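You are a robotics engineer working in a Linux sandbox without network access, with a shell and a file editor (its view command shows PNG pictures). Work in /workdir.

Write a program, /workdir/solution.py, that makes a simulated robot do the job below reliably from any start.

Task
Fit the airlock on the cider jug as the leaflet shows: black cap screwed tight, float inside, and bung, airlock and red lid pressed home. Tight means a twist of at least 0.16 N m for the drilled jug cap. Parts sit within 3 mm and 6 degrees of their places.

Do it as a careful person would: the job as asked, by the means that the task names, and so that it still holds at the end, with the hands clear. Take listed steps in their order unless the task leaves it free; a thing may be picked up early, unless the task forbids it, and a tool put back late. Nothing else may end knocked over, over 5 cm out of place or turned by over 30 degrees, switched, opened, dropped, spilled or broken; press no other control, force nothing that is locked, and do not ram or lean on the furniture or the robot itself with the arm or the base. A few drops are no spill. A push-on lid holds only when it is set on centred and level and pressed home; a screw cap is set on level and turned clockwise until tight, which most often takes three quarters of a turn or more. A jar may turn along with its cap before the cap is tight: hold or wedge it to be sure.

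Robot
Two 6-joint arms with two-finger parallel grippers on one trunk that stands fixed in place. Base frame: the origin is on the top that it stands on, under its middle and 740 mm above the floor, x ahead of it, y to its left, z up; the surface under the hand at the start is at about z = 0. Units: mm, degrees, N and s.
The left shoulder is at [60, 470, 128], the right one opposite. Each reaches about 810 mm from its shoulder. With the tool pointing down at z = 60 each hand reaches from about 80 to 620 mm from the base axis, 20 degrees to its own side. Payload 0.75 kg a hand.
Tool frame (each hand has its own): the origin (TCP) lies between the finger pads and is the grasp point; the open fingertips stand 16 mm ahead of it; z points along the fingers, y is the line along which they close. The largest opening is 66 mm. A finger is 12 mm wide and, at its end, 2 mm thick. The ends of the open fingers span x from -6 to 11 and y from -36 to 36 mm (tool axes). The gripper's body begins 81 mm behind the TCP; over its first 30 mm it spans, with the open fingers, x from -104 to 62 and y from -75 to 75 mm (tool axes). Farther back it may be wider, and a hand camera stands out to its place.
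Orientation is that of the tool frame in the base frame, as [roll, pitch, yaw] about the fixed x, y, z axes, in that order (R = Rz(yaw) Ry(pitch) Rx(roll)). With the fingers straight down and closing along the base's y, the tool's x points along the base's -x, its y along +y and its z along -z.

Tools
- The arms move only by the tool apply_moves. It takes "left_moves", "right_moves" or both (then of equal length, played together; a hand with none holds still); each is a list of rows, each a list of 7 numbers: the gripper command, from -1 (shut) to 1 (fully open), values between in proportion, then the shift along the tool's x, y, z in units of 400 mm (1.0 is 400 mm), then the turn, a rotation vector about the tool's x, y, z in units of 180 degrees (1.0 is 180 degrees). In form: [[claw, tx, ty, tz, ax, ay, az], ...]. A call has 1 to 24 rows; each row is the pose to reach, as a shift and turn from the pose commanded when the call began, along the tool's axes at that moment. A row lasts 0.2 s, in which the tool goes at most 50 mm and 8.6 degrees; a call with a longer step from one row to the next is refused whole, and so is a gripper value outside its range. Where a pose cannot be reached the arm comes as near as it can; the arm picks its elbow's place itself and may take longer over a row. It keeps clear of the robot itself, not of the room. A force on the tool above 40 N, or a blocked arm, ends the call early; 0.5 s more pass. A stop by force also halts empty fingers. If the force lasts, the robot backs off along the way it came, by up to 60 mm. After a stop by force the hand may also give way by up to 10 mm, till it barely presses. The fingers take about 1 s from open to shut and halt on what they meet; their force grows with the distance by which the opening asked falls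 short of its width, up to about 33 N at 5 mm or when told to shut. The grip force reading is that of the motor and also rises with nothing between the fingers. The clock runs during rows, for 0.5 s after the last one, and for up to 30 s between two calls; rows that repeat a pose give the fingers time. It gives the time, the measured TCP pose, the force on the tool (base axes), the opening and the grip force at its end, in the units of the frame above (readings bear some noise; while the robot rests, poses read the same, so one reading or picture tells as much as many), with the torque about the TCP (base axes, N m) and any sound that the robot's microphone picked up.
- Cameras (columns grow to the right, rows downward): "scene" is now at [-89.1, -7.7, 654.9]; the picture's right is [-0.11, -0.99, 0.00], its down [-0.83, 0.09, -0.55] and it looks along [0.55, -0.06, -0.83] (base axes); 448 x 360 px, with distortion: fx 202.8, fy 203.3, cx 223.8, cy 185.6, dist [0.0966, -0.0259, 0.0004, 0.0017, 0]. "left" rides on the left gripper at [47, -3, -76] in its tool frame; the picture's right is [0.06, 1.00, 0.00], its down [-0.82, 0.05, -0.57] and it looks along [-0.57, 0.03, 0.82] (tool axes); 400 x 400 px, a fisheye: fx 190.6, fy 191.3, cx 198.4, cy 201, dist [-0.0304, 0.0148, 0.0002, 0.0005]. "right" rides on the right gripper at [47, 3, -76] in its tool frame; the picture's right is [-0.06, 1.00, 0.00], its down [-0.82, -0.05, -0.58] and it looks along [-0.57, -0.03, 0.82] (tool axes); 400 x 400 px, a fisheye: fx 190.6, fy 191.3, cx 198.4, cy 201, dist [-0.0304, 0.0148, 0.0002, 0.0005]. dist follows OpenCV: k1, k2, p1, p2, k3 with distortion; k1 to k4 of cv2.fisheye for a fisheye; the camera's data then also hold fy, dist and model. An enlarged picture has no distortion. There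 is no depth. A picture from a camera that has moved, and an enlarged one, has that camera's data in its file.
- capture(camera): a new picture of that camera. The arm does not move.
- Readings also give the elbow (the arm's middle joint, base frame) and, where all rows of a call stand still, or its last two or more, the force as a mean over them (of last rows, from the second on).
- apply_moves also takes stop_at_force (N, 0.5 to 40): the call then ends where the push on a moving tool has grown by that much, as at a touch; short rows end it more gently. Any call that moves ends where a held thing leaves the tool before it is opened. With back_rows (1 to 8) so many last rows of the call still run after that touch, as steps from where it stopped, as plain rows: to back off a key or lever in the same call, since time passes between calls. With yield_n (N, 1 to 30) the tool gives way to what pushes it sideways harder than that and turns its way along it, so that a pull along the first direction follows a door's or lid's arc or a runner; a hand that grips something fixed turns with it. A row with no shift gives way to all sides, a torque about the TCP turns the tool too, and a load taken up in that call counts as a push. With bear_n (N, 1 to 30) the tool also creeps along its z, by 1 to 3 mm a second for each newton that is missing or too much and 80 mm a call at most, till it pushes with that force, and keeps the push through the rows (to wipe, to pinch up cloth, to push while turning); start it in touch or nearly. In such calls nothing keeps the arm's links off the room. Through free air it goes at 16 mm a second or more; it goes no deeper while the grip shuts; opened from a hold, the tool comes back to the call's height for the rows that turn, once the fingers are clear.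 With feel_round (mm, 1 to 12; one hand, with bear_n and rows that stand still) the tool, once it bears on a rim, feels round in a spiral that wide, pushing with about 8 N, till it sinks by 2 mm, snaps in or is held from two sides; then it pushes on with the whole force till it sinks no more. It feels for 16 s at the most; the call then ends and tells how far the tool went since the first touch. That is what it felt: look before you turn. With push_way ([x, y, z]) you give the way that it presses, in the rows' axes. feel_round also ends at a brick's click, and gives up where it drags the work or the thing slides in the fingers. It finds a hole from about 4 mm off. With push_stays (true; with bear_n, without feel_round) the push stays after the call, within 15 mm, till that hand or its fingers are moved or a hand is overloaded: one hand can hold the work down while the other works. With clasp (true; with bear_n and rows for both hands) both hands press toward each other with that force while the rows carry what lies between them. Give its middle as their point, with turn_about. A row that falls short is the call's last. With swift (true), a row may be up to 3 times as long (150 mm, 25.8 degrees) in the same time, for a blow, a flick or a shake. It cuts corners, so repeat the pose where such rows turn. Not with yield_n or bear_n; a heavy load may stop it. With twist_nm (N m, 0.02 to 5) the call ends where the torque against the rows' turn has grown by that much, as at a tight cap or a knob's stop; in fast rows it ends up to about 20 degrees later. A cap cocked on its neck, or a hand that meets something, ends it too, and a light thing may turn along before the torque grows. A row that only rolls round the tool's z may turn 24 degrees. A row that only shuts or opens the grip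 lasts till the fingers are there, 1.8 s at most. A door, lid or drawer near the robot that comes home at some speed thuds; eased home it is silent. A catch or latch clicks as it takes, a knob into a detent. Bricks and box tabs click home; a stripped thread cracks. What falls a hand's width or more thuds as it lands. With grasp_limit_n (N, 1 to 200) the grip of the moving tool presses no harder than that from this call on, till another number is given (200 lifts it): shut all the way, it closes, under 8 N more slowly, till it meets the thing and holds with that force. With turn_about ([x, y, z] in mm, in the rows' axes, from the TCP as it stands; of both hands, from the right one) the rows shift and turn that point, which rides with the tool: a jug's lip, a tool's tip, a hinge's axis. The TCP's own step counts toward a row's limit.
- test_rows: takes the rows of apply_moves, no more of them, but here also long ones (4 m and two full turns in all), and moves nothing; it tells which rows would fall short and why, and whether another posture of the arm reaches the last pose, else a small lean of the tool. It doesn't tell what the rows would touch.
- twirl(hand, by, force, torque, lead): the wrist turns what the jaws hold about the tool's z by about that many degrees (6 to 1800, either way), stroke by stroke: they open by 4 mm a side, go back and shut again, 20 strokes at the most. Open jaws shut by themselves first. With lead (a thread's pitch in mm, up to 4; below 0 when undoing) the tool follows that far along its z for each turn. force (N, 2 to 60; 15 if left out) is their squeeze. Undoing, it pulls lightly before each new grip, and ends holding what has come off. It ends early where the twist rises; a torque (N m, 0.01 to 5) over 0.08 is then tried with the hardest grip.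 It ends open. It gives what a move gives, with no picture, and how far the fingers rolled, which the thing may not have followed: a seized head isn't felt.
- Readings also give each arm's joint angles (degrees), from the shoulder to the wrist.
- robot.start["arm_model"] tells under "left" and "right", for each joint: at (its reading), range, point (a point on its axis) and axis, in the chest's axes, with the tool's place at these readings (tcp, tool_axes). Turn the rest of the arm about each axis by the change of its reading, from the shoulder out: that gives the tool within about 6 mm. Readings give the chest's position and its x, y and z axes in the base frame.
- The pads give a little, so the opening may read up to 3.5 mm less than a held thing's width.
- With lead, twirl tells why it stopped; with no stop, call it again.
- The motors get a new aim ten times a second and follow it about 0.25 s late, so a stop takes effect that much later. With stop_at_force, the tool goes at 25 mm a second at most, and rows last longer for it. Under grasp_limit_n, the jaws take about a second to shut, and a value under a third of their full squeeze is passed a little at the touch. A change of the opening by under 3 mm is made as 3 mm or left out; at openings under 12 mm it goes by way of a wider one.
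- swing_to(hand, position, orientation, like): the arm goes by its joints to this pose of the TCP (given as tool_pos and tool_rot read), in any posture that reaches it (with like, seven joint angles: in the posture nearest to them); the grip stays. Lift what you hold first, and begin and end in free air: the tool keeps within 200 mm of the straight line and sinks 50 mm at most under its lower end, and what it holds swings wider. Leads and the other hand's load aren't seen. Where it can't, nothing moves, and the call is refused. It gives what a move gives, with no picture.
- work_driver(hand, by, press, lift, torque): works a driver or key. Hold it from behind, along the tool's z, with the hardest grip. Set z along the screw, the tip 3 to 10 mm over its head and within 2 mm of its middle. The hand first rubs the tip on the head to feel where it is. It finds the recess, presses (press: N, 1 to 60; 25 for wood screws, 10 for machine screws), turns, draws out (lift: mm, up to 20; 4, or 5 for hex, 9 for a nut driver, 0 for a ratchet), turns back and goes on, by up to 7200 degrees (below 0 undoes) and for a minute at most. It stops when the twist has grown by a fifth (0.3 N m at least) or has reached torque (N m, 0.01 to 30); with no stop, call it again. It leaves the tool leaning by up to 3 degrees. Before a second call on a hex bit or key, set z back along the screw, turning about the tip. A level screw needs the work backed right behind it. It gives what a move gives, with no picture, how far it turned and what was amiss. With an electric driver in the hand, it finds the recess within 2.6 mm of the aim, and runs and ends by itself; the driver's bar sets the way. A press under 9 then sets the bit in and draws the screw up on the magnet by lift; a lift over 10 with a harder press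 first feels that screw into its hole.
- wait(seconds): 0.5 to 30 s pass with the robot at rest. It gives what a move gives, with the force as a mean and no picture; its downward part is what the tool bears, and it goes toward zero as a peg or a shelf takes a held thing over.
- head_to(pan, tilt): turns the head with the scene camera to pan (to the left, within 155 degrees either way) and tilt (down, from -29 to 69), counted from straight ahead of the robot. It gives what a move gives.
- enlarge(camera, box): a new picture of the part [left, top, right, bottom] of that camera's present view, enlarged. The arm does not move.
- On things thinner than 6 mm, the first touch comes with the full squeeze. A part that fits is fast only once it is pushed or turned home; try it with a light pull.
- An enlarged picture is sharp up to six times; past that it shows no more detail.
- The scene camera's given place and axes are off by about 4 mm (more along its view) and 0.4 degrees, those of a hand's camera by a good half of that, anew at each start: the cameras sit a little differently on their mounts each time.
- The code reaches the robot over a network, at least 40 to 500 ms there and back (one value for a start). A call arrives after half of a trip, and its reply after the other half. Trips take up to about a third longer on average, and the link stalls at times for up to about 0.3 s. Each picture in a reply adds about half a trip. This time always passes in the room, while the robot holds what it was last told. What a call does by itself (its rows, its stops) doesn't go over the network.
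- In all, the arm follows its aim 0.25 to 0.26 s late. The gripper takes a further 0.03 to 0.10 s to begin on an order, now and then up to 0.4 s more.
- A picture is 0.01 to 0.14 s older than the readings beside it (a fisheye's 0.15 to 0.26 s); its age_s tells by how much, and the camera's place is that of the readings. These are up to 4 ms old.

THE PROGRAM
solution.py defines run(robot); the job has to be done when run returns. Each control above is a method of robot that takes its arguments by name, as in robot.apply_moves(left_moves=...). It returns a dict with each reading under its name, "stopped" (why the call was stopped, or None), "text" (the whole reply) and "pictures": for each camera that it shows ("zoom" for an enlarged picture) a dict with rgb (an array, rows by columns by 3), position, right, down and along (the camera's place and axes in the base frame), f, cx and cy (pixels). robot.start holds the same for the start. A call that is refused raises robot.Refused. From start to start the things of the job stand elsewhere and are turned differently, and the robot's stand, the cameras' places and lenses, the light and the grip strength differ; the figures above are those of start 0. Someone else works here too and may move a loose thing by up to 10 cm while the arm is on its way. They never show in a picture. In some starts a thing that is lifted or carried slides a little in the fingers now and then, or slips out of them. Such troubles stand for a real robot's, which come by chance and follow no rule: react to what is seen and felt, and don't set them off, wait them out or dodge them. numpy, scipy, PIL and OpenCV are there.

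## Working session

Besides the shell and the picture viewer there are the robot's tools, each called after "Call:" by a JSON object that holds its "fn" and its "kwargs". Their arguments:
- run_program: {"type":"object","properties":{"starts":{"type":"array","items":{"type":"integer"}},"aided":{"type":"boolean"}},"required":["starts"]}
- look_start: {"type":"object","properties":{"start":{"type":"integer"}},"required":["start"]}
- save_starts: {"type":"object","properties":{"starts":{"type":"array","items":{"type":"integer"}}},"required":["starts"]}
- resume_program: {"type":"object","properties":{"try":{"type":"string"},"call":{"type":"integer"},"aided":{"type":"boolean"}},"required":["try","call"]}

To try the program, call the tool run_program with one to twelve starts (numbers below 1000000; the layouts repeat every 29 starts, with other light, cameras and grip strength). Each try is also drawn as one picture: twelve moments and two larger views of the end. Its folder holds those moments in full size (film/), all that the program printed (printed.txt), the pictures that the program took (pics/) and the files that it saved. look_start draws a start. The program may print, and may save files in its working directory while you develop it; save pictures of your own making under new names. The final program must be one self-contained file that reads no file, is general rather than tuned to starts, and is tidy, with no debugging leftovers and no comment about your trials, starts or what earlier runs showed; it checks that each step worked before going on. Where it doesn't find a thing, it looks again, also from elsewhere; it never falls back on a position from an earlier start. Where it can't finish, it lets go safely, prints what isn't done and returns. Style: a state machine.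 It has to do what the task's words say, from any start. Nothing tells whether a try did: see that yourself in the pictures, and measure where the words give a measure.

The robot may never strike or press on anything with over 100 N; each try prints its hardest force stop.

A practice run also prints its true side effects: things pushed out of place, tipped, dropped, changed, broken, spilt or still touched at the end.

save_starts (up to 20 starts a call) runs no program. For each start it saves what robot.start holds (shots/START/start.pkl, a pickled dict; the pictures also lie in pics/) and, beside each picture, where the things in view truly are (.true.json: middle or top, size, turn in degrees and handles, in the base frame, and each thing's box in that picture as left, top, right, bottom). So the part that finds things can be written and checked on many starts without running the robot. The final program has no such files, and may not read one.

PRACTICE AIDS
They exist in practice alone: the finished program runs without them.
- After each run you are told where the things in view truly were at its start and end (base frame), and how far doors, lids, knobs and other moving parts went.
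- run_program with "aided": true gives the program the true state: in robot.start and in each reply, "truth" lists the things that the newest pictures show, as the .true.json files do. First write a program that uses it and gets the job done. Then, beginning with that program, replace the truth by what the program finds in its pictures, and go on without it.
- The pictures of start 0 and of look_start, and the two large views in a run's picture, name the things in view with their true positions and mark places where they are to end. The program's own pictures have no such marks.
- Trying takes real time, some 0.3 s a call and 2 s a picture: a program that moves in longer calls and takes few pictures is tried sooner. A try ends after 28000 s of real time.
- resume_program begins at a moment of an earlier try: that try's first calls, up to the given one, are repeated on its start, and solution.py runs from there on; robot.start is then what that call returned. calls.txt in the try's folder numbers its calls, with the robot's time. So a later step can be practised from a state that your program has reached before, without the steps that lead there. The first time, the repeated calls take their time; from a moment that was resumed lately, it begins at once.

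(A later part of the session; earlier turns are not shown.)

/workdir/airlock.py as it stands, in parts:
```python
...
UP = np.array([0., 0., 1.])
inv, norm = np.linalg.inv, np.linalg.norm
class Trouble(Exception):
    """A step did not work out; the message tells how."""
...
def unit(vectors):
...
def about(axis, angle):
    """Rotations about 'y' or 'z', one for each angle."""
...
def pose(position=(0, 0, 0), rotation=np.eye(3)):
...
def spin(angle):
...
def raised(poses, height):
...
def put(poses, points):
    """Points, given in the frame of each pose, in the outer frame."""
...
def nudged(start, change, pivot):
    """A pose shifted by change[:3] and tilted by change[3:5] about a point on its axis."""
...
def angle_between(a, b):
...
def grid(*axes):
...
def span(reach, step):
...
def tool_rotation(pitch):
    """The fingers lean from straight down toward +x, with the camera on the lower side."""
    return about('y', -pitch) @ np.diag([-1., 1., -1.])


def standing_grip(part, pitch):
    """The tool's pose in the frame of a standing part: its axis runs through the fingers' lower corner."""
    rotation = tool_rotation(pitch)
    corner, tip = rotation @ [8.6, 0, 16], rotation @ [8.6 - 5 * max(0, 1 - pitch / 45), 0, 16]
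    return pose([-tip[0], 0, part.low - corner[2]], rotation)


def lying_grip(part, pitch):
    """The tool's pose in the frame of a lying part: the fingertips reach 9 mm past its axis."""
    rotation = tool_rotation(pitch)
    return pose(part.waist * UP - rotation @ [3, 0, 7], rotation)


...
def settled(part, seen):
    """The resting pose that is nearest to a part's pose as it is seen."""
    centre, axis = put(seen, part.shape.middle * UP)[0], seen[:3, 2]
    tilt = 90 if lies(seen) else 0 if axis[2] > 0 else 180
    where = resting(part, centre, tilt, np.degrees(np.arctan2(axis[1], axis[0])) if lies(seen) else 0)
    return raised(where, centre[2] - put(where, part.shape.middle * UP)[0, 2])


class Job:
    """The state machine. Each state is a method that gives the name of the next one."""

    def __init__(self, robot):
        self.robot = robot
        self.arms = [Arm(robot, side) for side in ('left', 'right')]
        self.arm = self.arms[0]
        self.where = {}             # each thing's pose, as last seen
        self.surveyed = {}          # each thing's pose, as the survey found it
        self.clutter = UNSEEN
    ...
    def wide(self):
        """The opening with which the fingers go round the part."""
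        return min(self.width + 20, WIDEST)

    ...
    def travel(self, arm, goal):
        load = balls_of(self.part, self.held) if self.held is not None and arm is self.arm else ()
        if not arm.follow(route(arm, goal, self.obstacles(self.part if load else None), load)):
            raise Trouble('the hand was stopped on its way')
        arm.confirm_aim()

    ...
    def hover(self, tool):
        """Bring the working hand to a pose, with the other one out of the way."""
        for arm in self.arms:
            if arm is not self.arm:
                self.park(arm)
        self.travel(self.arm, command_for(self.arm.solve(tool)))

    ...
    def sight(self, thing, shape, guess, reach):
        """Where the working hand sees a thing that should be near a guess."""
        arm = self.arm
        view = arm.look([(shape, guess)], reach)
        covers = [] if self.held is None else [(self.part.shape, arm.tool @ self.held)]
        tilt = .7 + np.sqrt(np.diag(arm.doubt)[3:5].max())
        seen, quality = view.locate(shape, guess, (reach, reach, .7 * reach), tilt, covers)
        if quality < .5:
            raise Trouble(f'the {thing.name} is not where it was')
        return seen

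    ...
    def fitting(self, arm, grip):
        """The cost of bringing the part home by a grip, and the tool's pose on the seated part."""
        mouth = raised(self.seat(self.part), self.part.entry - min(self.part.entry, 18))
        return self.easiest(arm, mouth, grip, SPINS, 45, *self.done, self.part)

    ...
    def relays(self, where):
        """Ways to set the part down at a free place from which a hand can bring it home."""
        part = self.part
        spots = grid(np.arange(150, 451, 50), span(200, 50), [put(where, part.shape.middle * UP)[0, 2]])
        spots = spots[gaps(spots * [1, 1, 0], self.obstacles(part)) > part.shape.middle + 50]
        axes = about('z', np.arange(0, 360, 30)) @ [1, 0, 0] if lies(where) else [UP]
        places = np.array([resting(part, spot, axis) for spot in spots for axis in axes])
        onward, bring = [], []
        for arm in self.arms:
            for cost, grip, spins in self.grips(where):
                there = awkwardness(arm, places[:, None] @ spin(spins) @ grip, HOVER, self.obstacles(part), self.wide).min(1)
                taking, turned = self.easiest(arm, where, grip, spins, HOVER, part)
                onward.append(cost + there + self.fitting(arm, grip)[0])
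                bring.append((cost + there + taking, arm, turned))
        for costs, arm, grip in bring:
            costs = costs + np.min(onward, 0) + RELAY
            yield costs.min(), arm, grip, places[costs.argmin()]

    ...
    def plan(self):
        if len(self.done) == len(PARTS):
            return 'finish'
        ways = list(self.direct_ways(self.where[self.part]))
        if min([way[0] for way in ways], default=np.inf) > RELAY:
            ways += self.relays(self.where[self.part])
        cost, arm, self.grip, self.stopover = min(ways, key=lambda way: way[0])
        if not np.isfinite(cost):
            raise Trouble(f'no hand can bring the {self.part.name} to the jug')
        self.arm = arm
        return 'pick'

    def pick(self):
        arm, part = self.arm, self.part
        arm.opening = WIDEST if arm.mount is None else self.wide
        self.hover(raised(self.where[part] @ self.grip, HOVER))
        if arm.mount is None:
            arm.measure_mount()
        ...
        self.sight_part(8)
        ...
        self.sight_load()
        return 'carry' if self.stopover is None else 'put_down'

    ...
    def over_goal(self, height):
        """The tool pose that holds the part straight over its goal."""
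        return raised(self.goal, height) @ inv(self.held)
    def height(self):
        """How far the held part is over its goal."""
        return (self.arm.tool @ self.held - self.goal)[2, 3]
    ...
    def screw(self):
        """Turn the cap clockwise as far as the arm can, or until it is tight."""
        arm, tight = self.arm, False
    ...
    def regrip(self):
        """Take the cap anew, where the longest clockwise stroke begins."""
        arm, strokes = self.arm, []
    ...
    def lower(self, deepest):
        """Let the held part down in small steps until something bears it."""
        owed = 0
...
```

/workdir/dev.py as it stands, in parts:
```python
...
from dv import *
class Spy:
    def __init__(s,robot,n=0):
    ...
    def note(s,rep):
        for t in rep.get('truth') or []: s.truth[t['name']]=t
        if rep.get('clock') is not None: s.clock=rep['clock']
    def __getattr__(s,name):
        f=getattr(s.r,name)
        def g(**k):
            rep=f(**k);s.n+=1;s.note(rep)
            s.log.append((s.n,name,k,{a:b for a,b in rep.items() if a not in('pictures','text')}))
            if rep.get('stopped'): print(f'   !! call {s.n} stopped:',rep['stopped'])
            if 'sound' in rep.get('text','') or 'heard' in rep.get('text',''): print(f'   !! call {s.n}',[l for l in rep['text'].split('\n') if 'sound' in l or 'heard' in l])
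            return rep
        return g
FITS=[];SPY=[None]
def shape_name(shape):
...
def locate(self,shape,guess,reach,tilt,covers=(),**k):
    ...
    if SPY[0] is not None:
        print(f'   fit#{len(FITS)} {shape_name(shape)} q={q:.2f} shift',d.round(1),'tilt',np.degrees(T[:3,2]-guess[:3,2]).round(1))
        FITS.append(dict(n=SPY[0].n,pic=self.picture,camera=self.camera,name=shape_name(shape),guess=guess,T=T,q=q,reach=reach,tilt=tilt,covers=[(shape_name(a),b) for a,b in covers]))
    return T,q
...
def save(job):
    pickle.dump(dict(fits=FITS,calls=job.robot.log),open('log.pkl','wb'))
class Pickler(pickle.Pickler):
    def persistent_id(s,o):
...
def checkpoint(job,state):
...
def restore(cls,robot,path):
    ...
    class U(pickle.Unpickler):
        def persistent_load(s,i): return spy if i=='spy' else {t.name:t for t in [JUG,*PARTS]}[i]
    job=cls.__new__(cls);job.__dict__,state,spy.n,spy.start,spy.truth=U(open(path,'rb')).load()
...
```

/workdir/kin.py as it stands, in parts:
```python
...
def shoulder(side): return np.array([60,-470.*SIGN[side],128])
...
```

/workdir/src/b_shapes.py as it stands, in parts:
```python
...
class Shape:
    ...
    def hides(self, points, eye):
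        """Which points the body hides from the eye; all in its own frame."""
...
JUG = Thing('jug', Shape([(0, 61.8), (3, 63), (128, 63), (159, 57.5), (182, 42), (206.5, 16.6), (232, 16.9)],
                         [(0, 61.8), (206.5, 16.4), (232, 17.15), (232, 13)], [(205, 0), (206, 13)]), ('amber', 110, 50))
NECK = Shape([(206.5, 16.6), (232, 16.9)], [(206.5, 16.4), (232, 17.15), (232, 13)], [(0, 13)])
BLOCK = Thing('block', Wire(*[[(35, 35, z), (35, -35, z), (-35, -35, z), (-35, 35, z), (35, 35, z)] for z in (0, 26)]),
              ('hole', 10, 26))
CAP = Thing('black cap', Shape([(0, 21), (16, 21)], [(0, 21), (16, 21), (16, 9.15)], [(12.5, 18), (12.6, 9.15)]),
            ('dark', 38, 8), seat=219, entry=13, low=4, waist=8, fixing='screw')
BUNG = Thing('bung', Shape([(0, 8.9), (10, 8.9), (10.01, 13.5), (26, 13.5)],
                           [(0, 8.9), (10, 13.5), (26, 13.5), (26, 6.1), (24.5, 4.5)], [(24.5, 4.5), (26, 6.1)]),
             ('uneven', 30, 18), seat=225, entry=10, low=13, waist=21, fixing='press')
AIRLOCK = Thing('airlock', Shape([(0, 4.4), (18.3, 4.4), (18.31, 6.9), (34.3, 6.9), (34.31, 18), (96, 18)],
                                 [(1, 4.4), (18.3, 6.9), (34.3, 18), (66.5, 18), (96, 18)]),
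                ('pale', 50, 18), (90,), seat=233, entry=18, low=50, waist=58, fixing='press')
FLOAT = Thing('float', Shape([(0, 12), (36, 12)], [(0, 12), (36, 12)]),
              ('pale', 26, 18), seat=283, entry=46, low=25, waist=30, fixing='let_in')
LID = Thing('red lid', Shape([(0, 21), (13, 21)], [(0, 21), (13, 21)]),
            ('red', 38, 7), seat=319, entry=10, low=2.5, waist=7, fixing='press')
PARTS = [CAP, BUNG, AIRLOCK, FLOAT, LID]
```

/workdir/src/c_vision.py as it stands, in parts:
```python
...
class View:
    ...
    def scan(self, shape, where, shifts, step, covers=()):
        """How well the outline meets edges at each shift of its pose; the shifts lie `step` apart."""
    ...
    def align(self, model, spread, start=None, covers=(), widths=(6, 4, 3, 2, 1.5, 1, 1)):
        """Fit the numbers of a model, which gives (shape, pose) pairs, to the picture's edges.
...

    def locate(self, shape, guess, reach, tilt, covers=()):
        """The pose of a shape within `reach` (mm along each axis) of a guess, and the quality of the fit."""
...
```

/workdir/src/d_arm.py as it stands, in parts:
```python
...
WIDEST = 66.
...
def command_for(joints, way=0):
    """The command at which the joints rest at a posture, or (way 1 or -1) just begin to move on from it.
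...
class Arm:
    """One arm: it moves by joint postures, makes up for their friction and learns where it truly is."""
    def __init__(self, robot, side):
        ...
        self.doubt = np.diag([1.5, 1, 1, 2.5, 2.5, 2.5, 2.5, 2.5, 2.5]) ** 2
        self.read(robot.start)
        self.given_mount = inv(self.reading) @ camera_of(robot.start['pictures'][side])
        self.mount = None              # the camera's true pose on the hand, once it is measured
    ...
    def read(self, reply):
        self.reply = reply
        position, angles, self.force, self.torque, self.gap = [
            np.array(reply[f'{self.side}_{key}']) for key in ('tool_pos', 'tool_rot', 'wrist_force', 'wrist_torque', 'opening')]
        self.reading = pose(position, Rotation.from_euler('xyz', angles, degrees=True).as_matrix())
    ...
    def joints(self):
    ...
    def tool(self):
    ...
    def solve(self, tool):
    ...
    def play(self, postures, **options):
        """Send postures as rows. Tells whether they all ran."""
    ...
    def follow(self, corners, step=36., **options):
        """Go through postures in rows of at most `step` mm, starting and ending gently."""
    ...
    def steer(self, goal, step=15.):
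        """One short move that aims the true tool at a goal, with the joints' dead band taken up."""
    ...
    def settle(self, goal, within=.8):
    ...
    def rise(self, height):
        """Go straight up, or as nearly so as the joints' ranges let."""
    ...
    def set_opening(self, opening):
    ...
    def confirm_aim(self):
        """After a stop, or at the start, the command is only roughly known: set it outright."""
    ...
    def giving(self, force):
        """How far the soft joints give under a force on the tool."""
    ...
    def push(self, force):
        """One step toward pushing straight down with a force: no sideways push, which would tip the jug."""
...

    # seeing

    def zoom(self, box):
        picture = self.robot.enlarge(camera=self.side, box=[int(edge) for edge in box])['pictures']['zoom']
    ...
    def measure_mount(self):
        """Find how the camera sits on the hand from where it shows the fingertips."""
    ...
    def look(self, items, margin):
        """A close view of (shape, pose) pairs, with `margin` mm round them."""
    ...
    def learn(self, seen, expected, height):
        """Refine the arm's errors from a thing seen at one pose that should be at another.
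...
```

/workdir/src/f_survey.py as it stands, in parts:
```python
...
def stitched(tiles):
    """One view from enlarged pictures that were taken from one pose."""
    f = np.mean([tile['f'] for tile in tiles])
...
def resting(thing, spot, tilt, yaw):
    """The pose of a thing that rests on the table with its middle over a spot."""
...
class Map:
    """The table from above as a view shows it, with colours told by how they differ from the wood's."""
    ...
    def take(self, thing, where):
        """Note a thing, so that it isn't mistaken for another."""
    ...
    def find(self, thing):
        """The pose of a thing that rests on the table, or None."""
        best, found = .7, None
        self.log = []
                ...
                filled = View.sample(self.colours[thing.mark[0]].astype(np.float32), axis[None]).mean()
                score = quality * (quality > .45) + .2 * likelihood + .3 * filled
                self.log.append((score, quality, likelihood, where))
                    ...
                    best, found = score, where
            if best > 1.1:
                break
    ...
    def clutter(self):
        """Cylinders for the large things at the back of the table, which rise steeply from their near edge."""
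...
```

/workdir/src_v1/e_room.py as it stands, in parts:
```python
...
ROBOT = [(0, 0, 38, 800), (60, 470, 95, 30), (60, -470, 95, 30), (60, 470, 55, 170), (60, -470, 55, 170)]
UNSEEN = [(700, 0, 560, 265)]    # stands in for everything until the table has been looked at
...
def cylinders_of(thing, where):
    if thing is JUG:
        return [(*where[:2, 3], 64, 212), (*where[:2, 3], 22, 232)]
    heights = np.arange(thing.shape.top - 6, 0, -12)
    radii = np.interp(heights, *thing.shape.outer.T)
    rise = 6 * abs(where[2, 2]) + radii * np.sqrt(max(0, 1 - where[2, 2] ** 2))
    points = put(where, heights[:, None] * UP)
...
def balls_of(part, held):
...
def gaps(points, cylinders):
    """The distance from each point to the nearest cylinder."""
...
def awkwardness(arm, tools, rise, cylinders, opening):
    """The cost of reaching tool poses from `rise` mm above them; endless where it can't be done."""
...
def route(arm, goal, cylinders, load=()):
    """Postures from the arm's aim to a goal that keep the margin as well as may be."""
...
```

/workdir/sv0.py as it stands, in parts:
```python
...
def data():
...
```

View /workdir/pics/m.png

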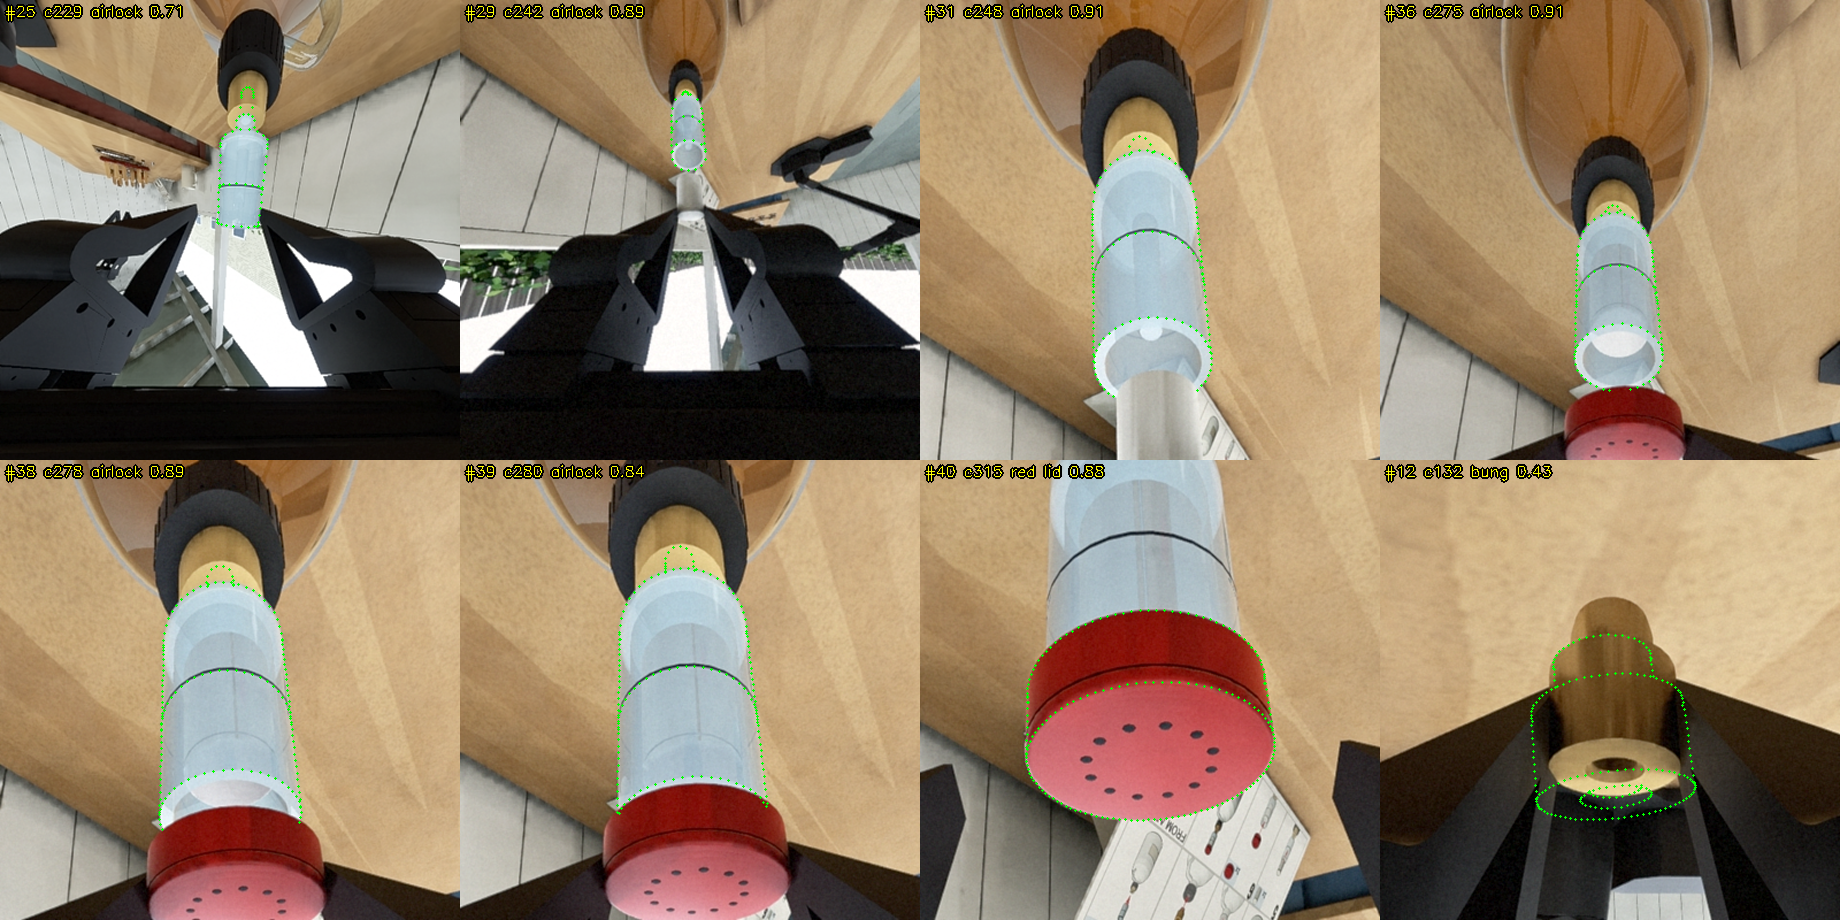

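```bash
cd /workdir && python3 - <<'E'
def sub(p,pairs):
    s=open(p).read()
    for a,b in pairs:
        assert s.count(a)==1,(p,a,s.count(a))
        s=s.replace(a,b)
    open(p,'w').write(s)
sub('src/f_survey.py',[("best, found = .7, None","best, found = 1.1 if thing in PARTS else .8, None"),
 ("quality * (quality > .45) + .2 * likelihood + .3 * filled","quality * (quality > .45) + .4 * likelihood + .3 * filled"),
 ("if best > 1.1:","if best > 1.25:")])
sub('src/b_shapes.py',[("[(1, 4.4), (18.3, 6.9), (34.3, 18), (66.5, 18), (96, 18)]),","[(1, 4.4), (18.3, 6.9), (34.3, 18), (66.5, 18), (96, 18), (96, 15)], [(40, 0), (41, 15)]),")])
s=open('src/c_vision.py').read()
a=s.index('    def locate(')
s=s[:a]+'''    def locate(self, shape, guess, reach, tilt, covers=(), squash=1.):
        """The pose of a shape within `reach` (mm along each axis) of a guess, and the quality of the fit.

        A soft thing is squashed along its y, to about the given share of its width.
        """
        def model(numbers):
            return [(shape, nudged(guess, numbers, shape.middle) @ np.diag([1, squash + numbers[5], 1, 1]))]

        step = max(1.5, np.prod(reach) ** (1 / 3) / 6)
        shifts = grid(*[span(r, step) for r in reach])
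        scores = self.scan(shape, model(np.zeros(6))[0][1], shifts, step, covers)
        fits = []
        for _ in range(3):
            shift = shifts[scores.argmax()]
            scores = np.where(norm(shifts - shift, axis=1) < 2.5 * step, -1, scores)
            numbers, (quality,) = self.align(model, [*reach, tilt, tilt, .03 if squash < 1 else 1e-5], [*shift, 0, 0, 0], covers)
            fits.append((nudged(guess, numbers, shape.middle), quality))
        return max(fits, key=lambda fit: fit[1])


'''
open('src/c_vision.py','w').write(s)
sub('src/d_arm.py',[("""        self.read(robot.start)
""","""        self.heard = ''                # the sounds since it last began to listen
        self.read(robot.start)
"""),("""        self.reply = reply
""","""        self.reply = reply
        self.heard += reply.get('heard') or ''
"""),("""    # seeing

    def zoom""","""    def ease(self):
        \"\"\"Stop pushing, and stay in place.\"\"\"
        self.follow([self.aim, command_for(self.joints)], 15)

    # seeing

    def zoom""")])
sub('src/e_room.py',[("""        return [(*where[:2, 3], 64, 212), (*where[:2, 3], 22, 232)]
""","""        return [(*where[:2, 3], 64, 212), (*where[:2, 3], 22, 232)]
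    if thing is BLOCK:
        return [(*where[:2, 3], 37, 26), *[(x, y, 11, 26) for x, y, _ in put(where, grid([-26, 26], [-26, 26], [0]))]]
""")])
E
cat > src/g_job.py <<'E'
# ---------------------------------------------------------------- the job

HOVER = 55.                       # how far over a part the hand first looks at it
SPINS = np.arange(0., 360., 10.)
RELAY = 2.5                       # the cost of setting a part down on its way
TWIST = .28                       # N m more than a free cap takes: it is tight with room to spare
PRESS = 33.                       # N: seats any push fit, and stays under the arm's overload stop
SETBACKS = 8                      # for one part, before the job is given up
CORNER = np.array([8.6, 0, 16])   # the fingertips' lower corner, in the tool frame


def tool_rotation(pitch):
    """The fingers lean from straight down toward +x, with the camera on the lower side."""
    return about('y', -pitch) @ np.diag([-1., 1., -1.])


def standing_grip(part, pitch):
    """The tool's pose in the frame of a standing part: its axis runs through the fingers' lower corner."""
    rotation = tool_rotation(pitch)
    corner, tip = rotation @ CORNER, rotation @ (CORNER - [5 * max(0, 1 - pitch / 45), 0, 0])
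    return pose([-tip[0], 0, part.low - corner[2]], rotation)


def lying_grip(part, pitch):
    """The tool's pose in the frame of a lying part: the fingertips reach 9 mm past its axis."""
    rotation = tool_rotation(pitch)
    return pose(part.waist * UP - rotation @ [3, 0, 7], rotation)


def squared(held):
    """A held part's pose in the tool frame, spun about its axis so that its y lies along the tool's."""
    return held @ spin(-np.degrees(np.arctan2(held[1, 0], held[1, 1])))


def lies(where):
    return abs(where[2, 2]) < .7


def settled(part, seen):
    """The resting pose that is nearest to a part's pose as it is seen."""
    centre, axis = put(seen, part.shape.middle * UP)[0], seen[:3, 2]
    where = resting(part, centre, *((90, np.degrees(np.arctan2(axis[1], axis[0]))) if lies(seen) else (0, 0)))
    return raised(where, centre[2] - put(where, part.shape.middle * UP)[0, 2])


class Job:
    """The state machine. Each state is a method that gives the name of the next one."""

    def __init__(self, robot):
        self.robot = robot
        self.arms = [Arm(robot, side) for side in ('left', 'right')]
        self.arm = self.arms[0]     # the one at work
        self.where = {}             # the pose of each thing on the table, as last seen
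        self.surveyed = {}          # the same, as the survey found it
        self.clutter = UNSEEN
        self.done = []              # the parts that are fitted
        self.setbacks = 0
        self.grip = None            # the tool's pose in the frame of the part to be picked
        self.stopover = None        # where the part is to be set down on its way, if anywhere
        self.held = None            # the held part's pose in the tool frame
        self.goal = None            # the pose that the held part is brought to
        self.on_jug = False         # the part is set on the jug
        self.fast = False           # and it was felt or heard to go home
        self.proud = 0              # how far it stands over its seat
        self.viewpoint = None       # the tool's pose by the jug from which the seat was measured
        self.level = 0              # the height of the jug's foot, as seen from there
        self.twists = []            # the twist after each step of screwing

    def run(self):
        state = 'survey'
        while state:
            try:
                state = getattr(self, state)()
            except (Trouble, self.robot.Refused) as trouble:
                print(f'{state}: {trouble}')
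                self.setbacks += 1
                state = 'back_off' if self.setbacks <= SETBACKS else None if state == 'give_up' else 'give_up'
        missing = [part.name for part in PARTS if part not in self.done]
        print(f'Not fitted: {", ".join(missing)}.' if missing else 'The airlock is fitted.')

    # what is known

    @property
    def part(self):
        return PARTS[min(len(self.done), len(PARTS) - 1)]

    @property
    def width(self):
        return 2 * self.part.shape.radius

    @property
    def wide(self):
        """The opening with which the fingers go round the part."""
        return min(self.width + 20, WIDEST)

    @property
    def clear(self):
        """How far the hand rises from its grip to be clear of the part."""
        return self.part.shape.top - self.part.low + 15

    @property
    def stack(self):
        """The parts that are on the jug."""
        return self.done + [self.part] * self.on_jug

    def seat(self, part):
        return raised(self.where[JUG], part.seat)

    def obstacles(self, *without):
        things = [*self.where.items(), *[(part, self.seat(part)) for part in self.stack]]
        return ROBOT + self.clutter + [c for thing, where in things if thing not in without for c in cylinders_of(thing, where)]

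    def gripping(self):
        return self.held is not None and .55 * self.width < self.arm.gap < self.width + 4

    def over_goal(self, height):
        """The tool pose that holds the part straight over its goal."""
        return raised(self.goal, height) @ inv(self.held)

    def height(self):
        """How far the held part is over its goal."""
        return (self.arm.tool @ self.held - self.goal)[2, 3]

    # moving

    def travel(self, arm, goal):
        load = balls_of(self.part, self.held) if self.held is not None and arm is self.arm else ()
        if not arm.follow(route(arm, goal, self.obstacles(), load)):
            raise Trouble('the hand was stopped on its way')
        arm.confirm_aim()

    def park(self, arm):
        goal = np.array([np.sign(arm.shoulder[1]) * 30, -35, 95, 0, 105, 0])
        if np.abs(arm.aim - goal).max() > 3:
            self.travel(arm, goal)

    def hover(self, tool):
        """Bring the working hand to a pose, with the other one out of the way."""
        for arm in self.arms:
            if arm is not self.arm:
                self.park(arm)
        self.travel(self.arm, command_for(self.arm.solve(tool)))

    def lower(self, deepest):
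        """Let the held part down in small steps until something bears it."""
        owed = 0
        while owed < 3.5 and self.height() > deepest:
            before = self.height()
            self.arm.steer(self.over_goal(before - 2))
            owed = max(0, owed + 1.7 - (before - self.height()))

    def bear_down(self):
        """Push ever harder, until the part snaps home, the full force is on it or the fingers slide down it."""
        arm, at_full_force = self.arm, 0
        for _ in range(12):
            if 'snap' in arm.heard or at_full_force == 3 or self.height() < -4:
                break
            arm.push(PRESS)
            at_full_force += arm.force[2] > PRESS - 3
        arm.ease()
        return 'snap' in arm.heard or at_full_force == 3

    def let_go(self):
        self.arm.set_opening(self.wide)
        self.held = None
        self.arm.rise(self.clear)

    # seeing

    def views(self):
        """Views of the table: from the head, and then from the hands, for what the jug hides."""
        for pan, tilt in ((0, 56), (20, 64), (-20, 64)):
            self.robot.head_to(pan=pan, tilt=tilt)
            boxes = [[left, top, left + 140, top + 112] for left in (24, 154, 284) for top in (92, 196)]
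            view = stitched([self.robot.enlarge(camera='scene', box=box)['pictures']['zoom'] for box in boxes])
            yield view
            for arm in self.arms if JUG in self.where and pan == 0 else ():
                jug = self.where[JUG][:3, 3]
                spot = jug + 140 * unit((jug - view.eye) * [1, 1, 0])
                tools = np.array([pose(spot + height * UP) @ spin(SPINS) @ pose([back, 0, 0], tool_rotation(0))
                                  for height, back in grid([200, 280], [-120, -40, 40])]).reshape(-1, 4, 4)
                cameras = (tools @ arm.given_mount)[:, :3, 3]
                costs = awkwardness(arm, tools, 0, self.obstacles(), WIDEST) + (cameras - spot) @ unit(jug - spot) / 100
                if np.isfinite(costs.min()):
                    self.travel(arm, command_for(arm.solve(tools[costs.argmin()])))
                    view_from_hand = arm.look([(FLOAT.shape, pose(spot))], 150)
                    self.park(arm)
                    yield view_from_hand

    def sight(self, thing, shape, guess, reach):
        """Where the working hand sees a thing that should be near a guess."""
        arm = self.arm
        view = arm.look([(shape, guess)], reach)
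        covers = [] if self.held is None else [(self.part.shape, arm.tool @ self.held)]
        tilt = .7 + np.sqrt(np.diag(arm.doubt)[3:5].max())
        seen, quality = view.locate(shape, guess, (reach, reach, .7 * reach), tilt, covers)
        if quality < .5:
            raise Trouble(f'the {thing.name} is not where it was')
        return seen

    def sight_part(self, reach):
        part = self.part
        seen = self.sight(part, part.shape, self.where[part], reach)
        self.where[part] = settled(part, self.arm.learn(seen, self.surveyed[part], part.shape.middle))

    def sight_jug(self, reach):
        """Find the jug by the topmost thing on it, and aim at the part's seat."""
        top = [JUG, *[part for part in self.done if part is not FLOAT]][-1]
        shape = NECK if top is JUG else top.shape
        seen = self.sight(top, shape, self.seat(top), reach)
        seen = self.arm.learn(seen, raised(self.surveyed[JUG], top.seat), shape.top)
        self.where[JUG] = pose(put(seen, shape.top * UP)[0] - (top.seat + shape.top) * UP)
        self.goal[:3, 3] = self.seat(self.part)[:3, 3]

    def sight_fitted(self, reach):
        """Find the part that has been set on the jug. Gives its tilt."""
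        part = self.part
        seen = self.sight(part, part.shape, raised(self.seat(part), self.proud), reach)
        x, y, z = put(seen, part.shape.top * UP)[0]
        self.proud = z - part.shape.top - part.seat - self.level
        self.where[JUG] = pose([x, y, self.level])
        return angle_between(seen[:3, 2], UP)

    def sight_load(self):
        """Find how the part sits in the fingers; it may have slid or swivelled between the pads."""
        arm, part = self.arm, self.part
        if not self.gripping():
            raise Trouble(f'the {part.name} is not in the fingers')
        view = arm.look([(part.shape, arm.tool @ self.held)], 12)
        squash = min(.99, (arm.gap + 1.7) / self.width) if part is BUNG else 1
        fits = []
        for reach, swivel in ((6, 0), (12, 0), (9, 15), (9, -15), (9, 30), (9, -30)):
            guess = arm.tool @ pose([3, 0, 9], about('y', swivel)) @ pose([-3, 0, -9]) @ self.held
            fits.append(view.locate(part.shape, guess, (reach,) * 3, 5, squash=squash))
            if fits[-1][1] > .65:
                break
        seen, quality = max(fits, key=lambda fit: fit[1])
        if quality < .45:
            raise Trouble(f'the {part.name} sits badly in the fingers')
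        self.held = squared(inv(arm.tool) @ seen)

    # planning

    def grips(self, where):
        """The ways to take the part at a pose: (cost, grip, spins)."""
        if lies(where):
            return [(((pitch - 62) / 30) ** 2, lying_grip(self.part, pitch), np.array([0., -10, 10]))
                    for pitch in (55, 62, 70, 80, 90)]
        return [(((pitch - 40) / 25) ** 2, standing_grip(self.part, pitch), SPINS) for pitch in (0, 15, *range(25, 56, 5))]

    def easiest(self, arm, where, grip, spins, rise, *without):
        costs = awkwardness(arm, where @ spin(spins) @ grip, rise, self.obstacles(*without), self.wide)
        return costs.min(), spin(spins[costs.argmin()]) @ grip

    def fitting(self, arm, grip):
        """The cost of bringing the part home by a grip, and the tool's pose on the seated part."""
        mouth = raised(self.seat(self.part), max(self.part.entry - 18, 0))
        return self.easiest(arm, mouth, grip, SPINS, max(45, self.clear), *self.stack, self.part)

    def direct_ways(self, where):
        """Ways to bring the part home in one go: (cost, arm, grip, stopover)."""
        for arm in self.arms:
            for cost, grip, spins in self.grips(where):
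                taking, turned = self.easiest(arm, where, grip, spins, HOVER, self.part)
                if np.isfinite(taking):
                    yield cost + taking + self.fitting(arm, grip)[0], arm, turned, None

    def free_places(self, tilt):
        """Poses to set the part down at, and the cost of bringing it home from each."""
        part, obstacles = self.part, self.obstacles(self.part)
        spots = grid(np.arange(150, 451, 50), span(200, 50), [0])
        spots = spots[gaps(spots, obstacles) > part.shape.middle + 50]
        places = np.array([resting(part, spot, tilt, yaw) for spot in spots for yaw in range(0, 360 if tilt else 1, 30)])
        costs = [cost + self.fitting(arm, grip)[0]
                 + awkwardness(arm, places[:, None] @ spin(spins) @ grip, HOVER, obstacles, self.wide).min(1)
                 for arm in self.arms for cost, grip, spins in self.grips(places[0])]
        return places, np.min(costs, 0)

    def relays(self, where):
        """Ways to set the part down at a free place from which a hand can bring it home."""
        places, onward = self.free_places(90 * lies(where))
        for arm in self.arms:
            for cost, grip, spins in self.grips(where):
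                taking, turned = self.easiest(arm, where, grip, spins, HOVER, self.part)
                if np.isfinite(taking):
                    costs = onward + awkwardness(arm, places[:, None] @ spin(spins) @ grip, HOVER,
                                                 self.obstacles(self.part), self.wide).min(1)
                    yield cost + taking + costs.min() + RELAY, arm, turned, places[costs.argmin()]

    # the states

    def survey(self):
        """Find the jug and the loose parts, with the hands out of the way."""
        for arm in self.arms:
            self.park(arm)
        away = self.stack + [self.part] * (self.held is not None)
        wanted = [thing for thing in (JUG, AIRLOCK, CAP, LID, FLOAT, BLOCK, BUNG) if thing not in away]
        found = {}
        for number, view in enumerate(self.views()):
            table = Map(view)
            for thing in wanted:
                if thing in found:
                    table.take(thing, found[thing])
                elif (where := table.find(thing)) is not None:
                    found[thing] = self.where[thing] = self.surveyed[thing] = where
                for part in self.stack if thing is JUG and JUG in found else ():
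                    table.take(part, self.seat(part))
            if number == 0:
                self.clutter = table.clutter()
            missing = [thing.name for thing in wanted if thing in (JUG, self.part) and thing not in found]
            if not missing:
                return 'plan'
        raise Trouble(f'the {missing[0]} is nowhere to be seen')

    def plan(self):
        """Choose the hand and the grip, and a place to hand the part over if no one hand can bring it home."""
        if self.on_jug:
            return 'inspect'
        if self.held is not None:
            return 'carry'
        ways = list(self.direct_ways(self.where[self.part]))
        if min([way[0] for way in ways], default=np.inf) > RELAY:
            ways += self.relays(self.where[self.part])
        ways = [way for way in ways if np.isfinite(way[0])]
        if not ways:
            raise Trouble(f'no hand can bring the {self.part.name} to the jug')
        _, self.arm, self.grip, self.stopover = min(ways, key=lambda way: way[0])
        return 'pick'

    def pick(self):
        arm, part = self.arm, self.part
        arm.opening = WIDEST if arm.mount is None else self.wide
        self.hover(raised(self.where[part] @ self.grip, HOVER))
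        if arm.mount is None:
            arm.measure_mount()
        self.sight_part(28)
        arm.opening = self.wide
        arm.steer(raised(self.where[part] @ self.grip, 26))
        self.sight_part(8)
        arm.settle(self.where[part] @ self.grip)
        self.held = squared(inv(arm.tool) @ self.where.pop(part))
        arm.set_opening(0)
        arm.rise(HOVER)
        self.sight_load()
        return 'carry' if self.stopover is None else 'put_down'

    def put_down(self):
        arm, part, place = self.arm, self.part, self.stopover
        grip = self.easiest(arm, place, inv(self.held), np.array([0., -10, 10]) if lies(place) else SPINS, HOVER)[1]
        self.goal = place @ grip @ self.held
        self.hover(self.over_goal(HOVER))
        self.sight_load()
        arm.settle(self.over_goal(12))
        self.lower(-15)
        arm.ease()
        self.where[part] = settled(part, arm.tool @ self.held)
        self.let_go()
        return 'survey'

    def carry(self):
        cost, grip = self.fitting(self.arm, inv(self.held))
        if not np.isfinite(cost):
            places, onward = self.free_places(self.part.rests[0])
            spins = np.array([0., -10, 10]) if lies(places[0]) else SPINS
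            there = awkwardness(self.arm, places[:, None] @ spin(spins) @ inv(self.held), HOVER, self.obstacles(), self.wide).min(1)
            if not np.isfinite(there.min()):
                raise Trouble(f'the {self.part.name} can be brought nowhere as it is held')
            self.stopover = places[(there + onward.clip(None, 99)).argmin()]
            return 'put_down'
        self.goal = self.seat(self.part) @ grip @ self.held
        self.hover(self.over_goal(self.part.entry + 30))
        self.sight_jug(22)
        return 'set_on'

    def set_on(self):
        """Centre the part over its seat and let it down; where it meets the rim, try a little aside."""
        arm, part = self.arm, self.part
        for aside in ((0, 0), (1.5, 0), (-1.5, 0), (0, 1.5), (0, -1.5)):
            for height, reach in ((12, 6), (4, 4)):
                self.sight_load()
                arm.settle(self.over_goal(part.entry + height), height / 8)
                self.sight_jug(reach)
            self.goal[:3, 3] += self.goal[:3, :2] @ aside
            arm.settle(self.over_goal(part.entry + 2), .5)
            arm.heard = ''
            self.lower(part.entry - put(inv(self.held), CORNER)[0, 2] + 4 if part is FLOAT else -5)
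            if self.height() < part.entry - 3:
                self.viewpoint = inv(self.where[JUG]) @ self.over_goal(max(part.entry + 12, self.clear))
                self.on_jug, self.level, self.twists = True, self.where[JUG][2, 3], []
                return part.fixing
            arm.steer(self.over_goal(part.entry + 8))
        raise Trouble(f'the {part.name} does not go in')

    def screw(self):
        """Turn the cap clockwise as far as the arm can, or until it is tight."""
        arm = self.arm
        for angle in range(0, 360, 15):
            caps = pose((arm.tool @ self.held)[:3, 3], about('z', -angle - np.array([0, 5, 10, 15.])) @ self.goal[:3, :3])
            tools = caps @ inv(self.held)
            if self.fast or not np.isfinite(awkwardness(arm, tools[-1:], 25, self.obstacles(CAP), self.wide)[0]):
                break
            postures = arm.solve(tools)
            way = np.clip((postures[-1] - postures[0]) / .5, -1, 1)
            weight = 5 if len(self.twists) < 58 else 16      # a jug that turns along is held by more weight on it
            if not arm.play([command_for(posture, way) - arm.giving(weight * UP) for posture in postures[1:]]):
                raise Trouble('the hand was stopped while it turned the cap')
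            self.twists.append(arm.torque[2])
            self.fast = np.mean(self.twists[-2:]) > min(np.median(self.twists), .25) + TWIST
        arm.ease()
        self.proud = self.height()
        self.let_go()
        return 'inspect' if self.fast or len(self.twists) > 100 else 'regrip'

    def regrip(self):
        """Take the cap anew, where the longest clockwise stroke begins."""
        arm, strokes = self.arm, []
        for pitch in range(0, 61, 10):
            grips = spin(SPINS) @ standing_grip(CAP, pitch)
            costs = awkwardness(arm, self.seat(CAP) @ grips, 35, self.obstacles(CAP), self.wide)
            lengths = [np.argmin(np.r_[np.roll(costs[::-1], k + 1) < 2.2, False]) for k in range(len(SPINS))]
            strokes.append((max(lengths), grips[np.argmax(lengths)]))
        length, grip = max(strokes, key=lambda stroke: stroke[0])
        if length < 3:
            raise Trouble('the hand has no room to turn the cap')
        self.reach_for(grip, self.wide, 0)
        arm.set_opening(0)
        if not self.gripping():
            raise Trouble('the cap is not in the fingers')
        return 'screw'

    def reach_for(self, grip, opening, over):
        """Bring the fingers to a grip on the part that is on the jug, or `over` mm above that."""
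        arm = self.arm
        arm.opening = opening
        self.hover(raised(self.seat(self.part) @ grip, self.proud + self.clear + 3))
        self.sight_fitted(12)
        self.goal = self.seat(self.part)
        arm.settle(raised(self.goal @ grip, self.proud + over))
        self.held = inv(arm.tool) @ raised(self.goal, self.proud) if not over else inv(grip)

    def press(self):
        self.fast = self.bear_down() and 'snap' in self.arm.heard
        self.proud = max(self.height(), 0)
        self.let_go()
        return 'inspect' if self.fast else 'tamp'

    def tamp(self):
        """Press the part home with the fingertips on its top, where they can't slide."""
        arm, part = self.arm, self.part
        top = raised(np.eye(4), part.shape.top - part.low)
        ways = [self.easiest(arm, self.seat(part), top @ standing_grip(part, pitch), SPINS, self.clear, *self.stack)
                for pitch in range(0, 51, 10)]
        cost, grip = min(ways, key=lambda way: way[0])
        if not np.isfinite(cost):
            raise Trouble(f'the top of the {part.name} is out of reach')
        self.reach_for(grip, .7 * self.width, 5)
        arm.heard = ''
        self.lower(-12)
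        self.goal = arm.tool @ self.held
        self.fast = self.bear_down()
        self.held = None
        arm.rise(20)
        return 'inspect'

    def let_in(self):
        self.fast, self.proud = True, 0
        self.let_go()
        return 'inspect'

    def inspect(self):
        """Look at the part from where its seat was measured: it has to sit there low and level."""
        part = self.part
        self.arm.opening = self.wide
        self.hover(self.where[JUG] @ self.viewpoint)
        tilt = self.sight_fitted(10)
        if not self.fast or self.proud > 3 or tilt > 6:
            raise Trouble(f'the {part.name} is not home')
        self.done.append(part)
        self.on_jug, self.fast, self.setbacks = False, False, 0
        return 'finish' if part is PARTS[-1] else 'plan'

    def back_off(self):
        """After a setback: get clear, keeping a part that is carried, and look at everything anew."""
        arm = self.arm
        arm.ease()
        if self.on_jug or not self.gripping():
            arm.set_opening(self.wide)
            self.held = None
        arm.rise(self.clear)
        return 'survey'

    def give_up(self):
        for arm in self.arms:
            self.park(arm)

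    def finish(self):
        for arm in self.arms:
            self.park(arm)


def run(robot):
    Job(robot).run()
E
./build.sh && cat > exp_dev.py <<'E'
import sys; sys.path.insert(0,'/workdir')
from dev import *
def run(robot):
    job=Job(Spy(robot));SPY[0]=job.robot
    instrument(job)
    try: job.run()
    finally: save(job)
E
python3 - <<'E'
s=open('/workdir/dev.py').read()
s=s.replace('''        for t in rep.get('truth') or []: s.truth[t['name']]=t
''','''        for t in rep.get('truth') or []:
            o=s.truth.get(t['name'])
            if o and t['name']!='scrumpy bottle' and (t['centre'][2]<130 and o['centre'][2]<130 and abs(t['centre'][2]-o['centre'][2])<3 and norm(np.array(t['centre'])-o['centre'])>12): LOG(f"   MOVED c{s.n} {t['name']} {o['centre']}->{t['centre']}",True)
            s.truth[t['name']]=t
''')
s=s.replace("print(f'   !! call {s.n} stopped:',rep['stopped'])","LOG(f'   !! call {s.n} stopped: '+str(rep['stopped']),True)")
a=s.index("            if 'sound' in rep");b=s.index("            return rep")
s=s[:a]+"            if rep.get('heard'): LOG(f\"   !! call {s.n} heard {rep['heard']}\",rep['heard']!='snap')\n"+s[b:]
s=s.replace("class Spy:","LINES=[]\ndef LOG(t,loud=False):\n    LINES.append(t)\n    if loud: print(t)\nclass Spy:")
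s=s.replace("""print(f'   fit#{len(FITS)} {shape_name(shape)} q={q:.2f} shift',d.round(1),'tilt',np.degrees(T[:3,2]-guess[:3,2]).round(1))""",
"""LOG(f'   fit#{len(FITS)} c{SPY[0].n} {shape_name(shape)} q={q:.2f} shift {d.round(1)} tilt {np.degrees(T[:3,2]-guess[:3,2]).round(1)}')""")
s=s.replace("tilt=tilt,covers","tilt=tilt,squash=k.get('squash',1),covers")
s=s.replace("""    pickle.dump(dict(fits=FITS,calls=job.robot.log),open('log.pkl','wb'))
""","""    pickle.dump(dict(fits=FITS,calls=job.robot.log,maps=MAPS),open('log.pkl','wb'));open('log.txt','w').write('\\n'.join(LINES)+'\\n')
MAPS=[]
_find=Map.find
def find(self,thing):
    w=_find(self,thing)
    if SPY[0] is not None:
        if not MAPS or MAPS[-1][0] is not self.view.picture: MAPS.append((self.view.picture,self.view.camera,dict(SPY[0].truth)))
        LOG(f"   map#{len(MAPS)-1} {thing.name} {None if w is None else (put(w,thing.shape.middle*UP)[0].round(),w[:3,2].round(1))}")
    return w
Map.find=find
STATES=[]
def instrument(job):
    import inspect as I
    src=I.getsource(Job);names=[l.split('def ')[1].split('(')[0] for l in src[src.index('# the states'):].split('\\n') if l.startswith('    def ') and l.endswith('(self):')]
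    def wrap(name,f):
        def g(s):
            a=s.arm
            checkpoint(s,name)
            LOG(f"> {name:9s} {s.part.name[-4:]} {a.side[0]} c{s.robot.n} t{s.robot.clock:.0f} gap {a.gap} F {a.force} q {a.joints.round(0)}"+(f" off {(a.tool@s.held-s.goal)[:3,3].round(1)}" if s.held is not None and s.goal is not None else ''))
            try: r=f(s)
            except Exception as e:
                LOG(f'   TROUBLE {name} c{s.robot.n}: {e!r}');raise
            finally:
                if name=='inspect': LOG(f'   proud {s.proud:.1f}')
                if name=='screw': LOG(f'   twists {len(s.twists)} {np.round(s.twists[-6:],2)} proud {s.proud:.1f}')
            return r
        return g
    for n in names: setattr(Job,n,wrap(n,getattr(Job,n)))
""")
s=s.replace("{t.name:t for t in [JUG,*PARTS]}[i]","{t.name:t for t in [JUG,BLOCK,*PARTS]}[i]")
open('/workdir/dev.py','w').write(s)
E
cp exp_dev.py solution.py; cat > t2.py <<'E'
from dev import *
from sv0 import data
class R:
    Refused=Exception
sel=eval(sys.argv[1]) if len(sys.argv)>1 else range(29)
for n,P,T in data():
    s=n%29
    if s not in sel: continue
    r=R();r.start=pickle.load(open(f'shots/{s}/start.pkl','rb'))
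    job=Job(r);job.park=lambda a:0;job.views=lambda:[stitched(P[1:])];job.survey();out=[];t=time.process_time()
    for p in PARTS:
        try: job.plan()
        except Trouble: out.append('-------');job.done.append(p);continue
        c=min([w[0] for w in job.direct_ways(job.where[p])],default=np.inf)
        out.append(f'{job.arm.side[0]} {c:4.1f} p{np.degrees(np.arccos(-job.grip[2,2])):.0f} '+('' if job.stopover is None else f'R{job.stopover[:2,3].round()}'))
        job.done.append(p);job.where.pop(p)
    print(s,' | '.join(out),round(time.process_time()-t,1),flush=True)
E
export OMP_NUM_THREADS=1; (python3 t2.py "range(15)" > a.txt & python3 t2.py "range(15,29)" > b.txt; wait); cat a.txt b.txt
```

```text
0 l  1.1 p40  | l  0.7 p40  | r  2.4 p90  | l  1.9 p55  | l  0.1 p40  0.4
1 l  1.1 p35  | l  0.7 p40  | l  0.8 p62  | l  1.6 p55  | r  inf p35 R[400.  50.] 2.4
2 l  1.1 p40  | l  0.8 p40  | r  0.0 p62  | r  0.2 p45  | r  0.1 p40  0.4
3 l  1.4 p40  | l  0.8 p40  | l  0.0 p62  | l  0.6 p55  | r  1.3 p55  0.3
4 r  1.0 p40  | l  inf p35 R[400. 100.] | r  0.3 p70  | r  0.7 p40  | r  0.1 p35  1.1
5 r  1.1 p40  | l  0.9 p50  | r  0.3 p62  | r  0.0 p40  | r  0.0 p40  0.3
6 l  1.3 p35  | l  0.9 p35  | r  0.1 p62  | l  0.0 p40  | l  0.0 p40  0.4
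7 l  1.5 p35  | l  1.3 p40  | l  0.1 p62  | l  0.0 p40  | l  0.0 p40  0.4
8 r  1.1 p35  | r  0.7 p40  | r  0.5 p80  | r  0.0 p40  | r  0.3 p35  0.4
9 l  1.4 p35  | l  0.7 p40  | r  0.0 p62  | r  0.1 p45  | r  0.2 p40  0.4
10 l  1.1 p35  | l  0.7 p40  | r  0.3 p70  | l  1.3 p55  | l  0.0 p40  0.4
11 l  1.1 p40  | l  0.8 p35  | l  0.1 p70  | l  0.2 p50  | r  inf p35 R[300.   0.] 1.4
12 l  1.7 p50  | r  0.7 p40  | r  0.0 p62  | r  0.4 p45  | r  0.1 p45  0.4
13 l  1.2 p35  | l  0.8 p35  | l  0.4 p62  | l  0.0 p40  | l  0.0 p35  0.4
14 l  1.1 p35  | l  0.8 p35  | r  0.4 p62  | l  0.0 p40  | l  0.9 p50  0.4
15 r  1.1 p40  | l  0.8 p40  | ------- | r  0.9 p55  | r  0.5 p55  0.4
16 l  1.6 p40  | l  0.9 p35  | l  0.0 p62  | r  0.9 p55  | l  0.0 p40  0.4
17 l  1.1 p35  | l  0.8 p35  | r  0.4 p70  | l  0.0 p40  | l  0.0 p40  0.4
18 l  1.1 p40  | r  0.7 p40  | r  0.0 p62  | r  0.0 p40  | r  0.1 p40  0.5
19 r  1.1 p35  | l  0.8 p35  | r  0.0 p62  | r  0.2 p40  | r  0.1 p40  0.4
20 r  1.1 p40  | l  0.8 p40  | l  0.6 p70  | r  0.9 p50  | l  0.1 p35  0.4
21 l  1.1 p40  | l  0.9 p35  | r  0.0 p62  | l  0.0 p40  | l  0.8 p45  0.4
22 l  1.2 p35  | l  1.5 p25  | l  0.1 p70  | l  0.0 p40  | l  0.1 p35  0.4
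23 r  1.1 p40  | r  0.7 p40  | r  0.1 p55  | r  0.0 p40  | r  0.0 p40  0.4
24 l  1.1 p40  | l  1.0 p35  | r  0.0 p62  | r  0.0 p40  | r  0.2 p40  0.5
25 l  1.1 p35  | l  0.7 p40  | r  inf p62 R[226. 142.] | l  0.0 p40  | r  inf p40 R[400. 100.] 3.4
26 l  1.1 p40  | r  0.8 p35  | r  0.0 p62  | r  0.0 p40  | r  0.1 p35  0.4
27 l  1.1 p40  | r  0.7 p40  | r  0.0 p62  | r  0.4 p45  | l  0.1 p45  0.4
28 r  1.1 p40  | l  0.8 p40  | r  0.2 p70  | r  0.4 p40  | r  0.1 p35  0.5
```

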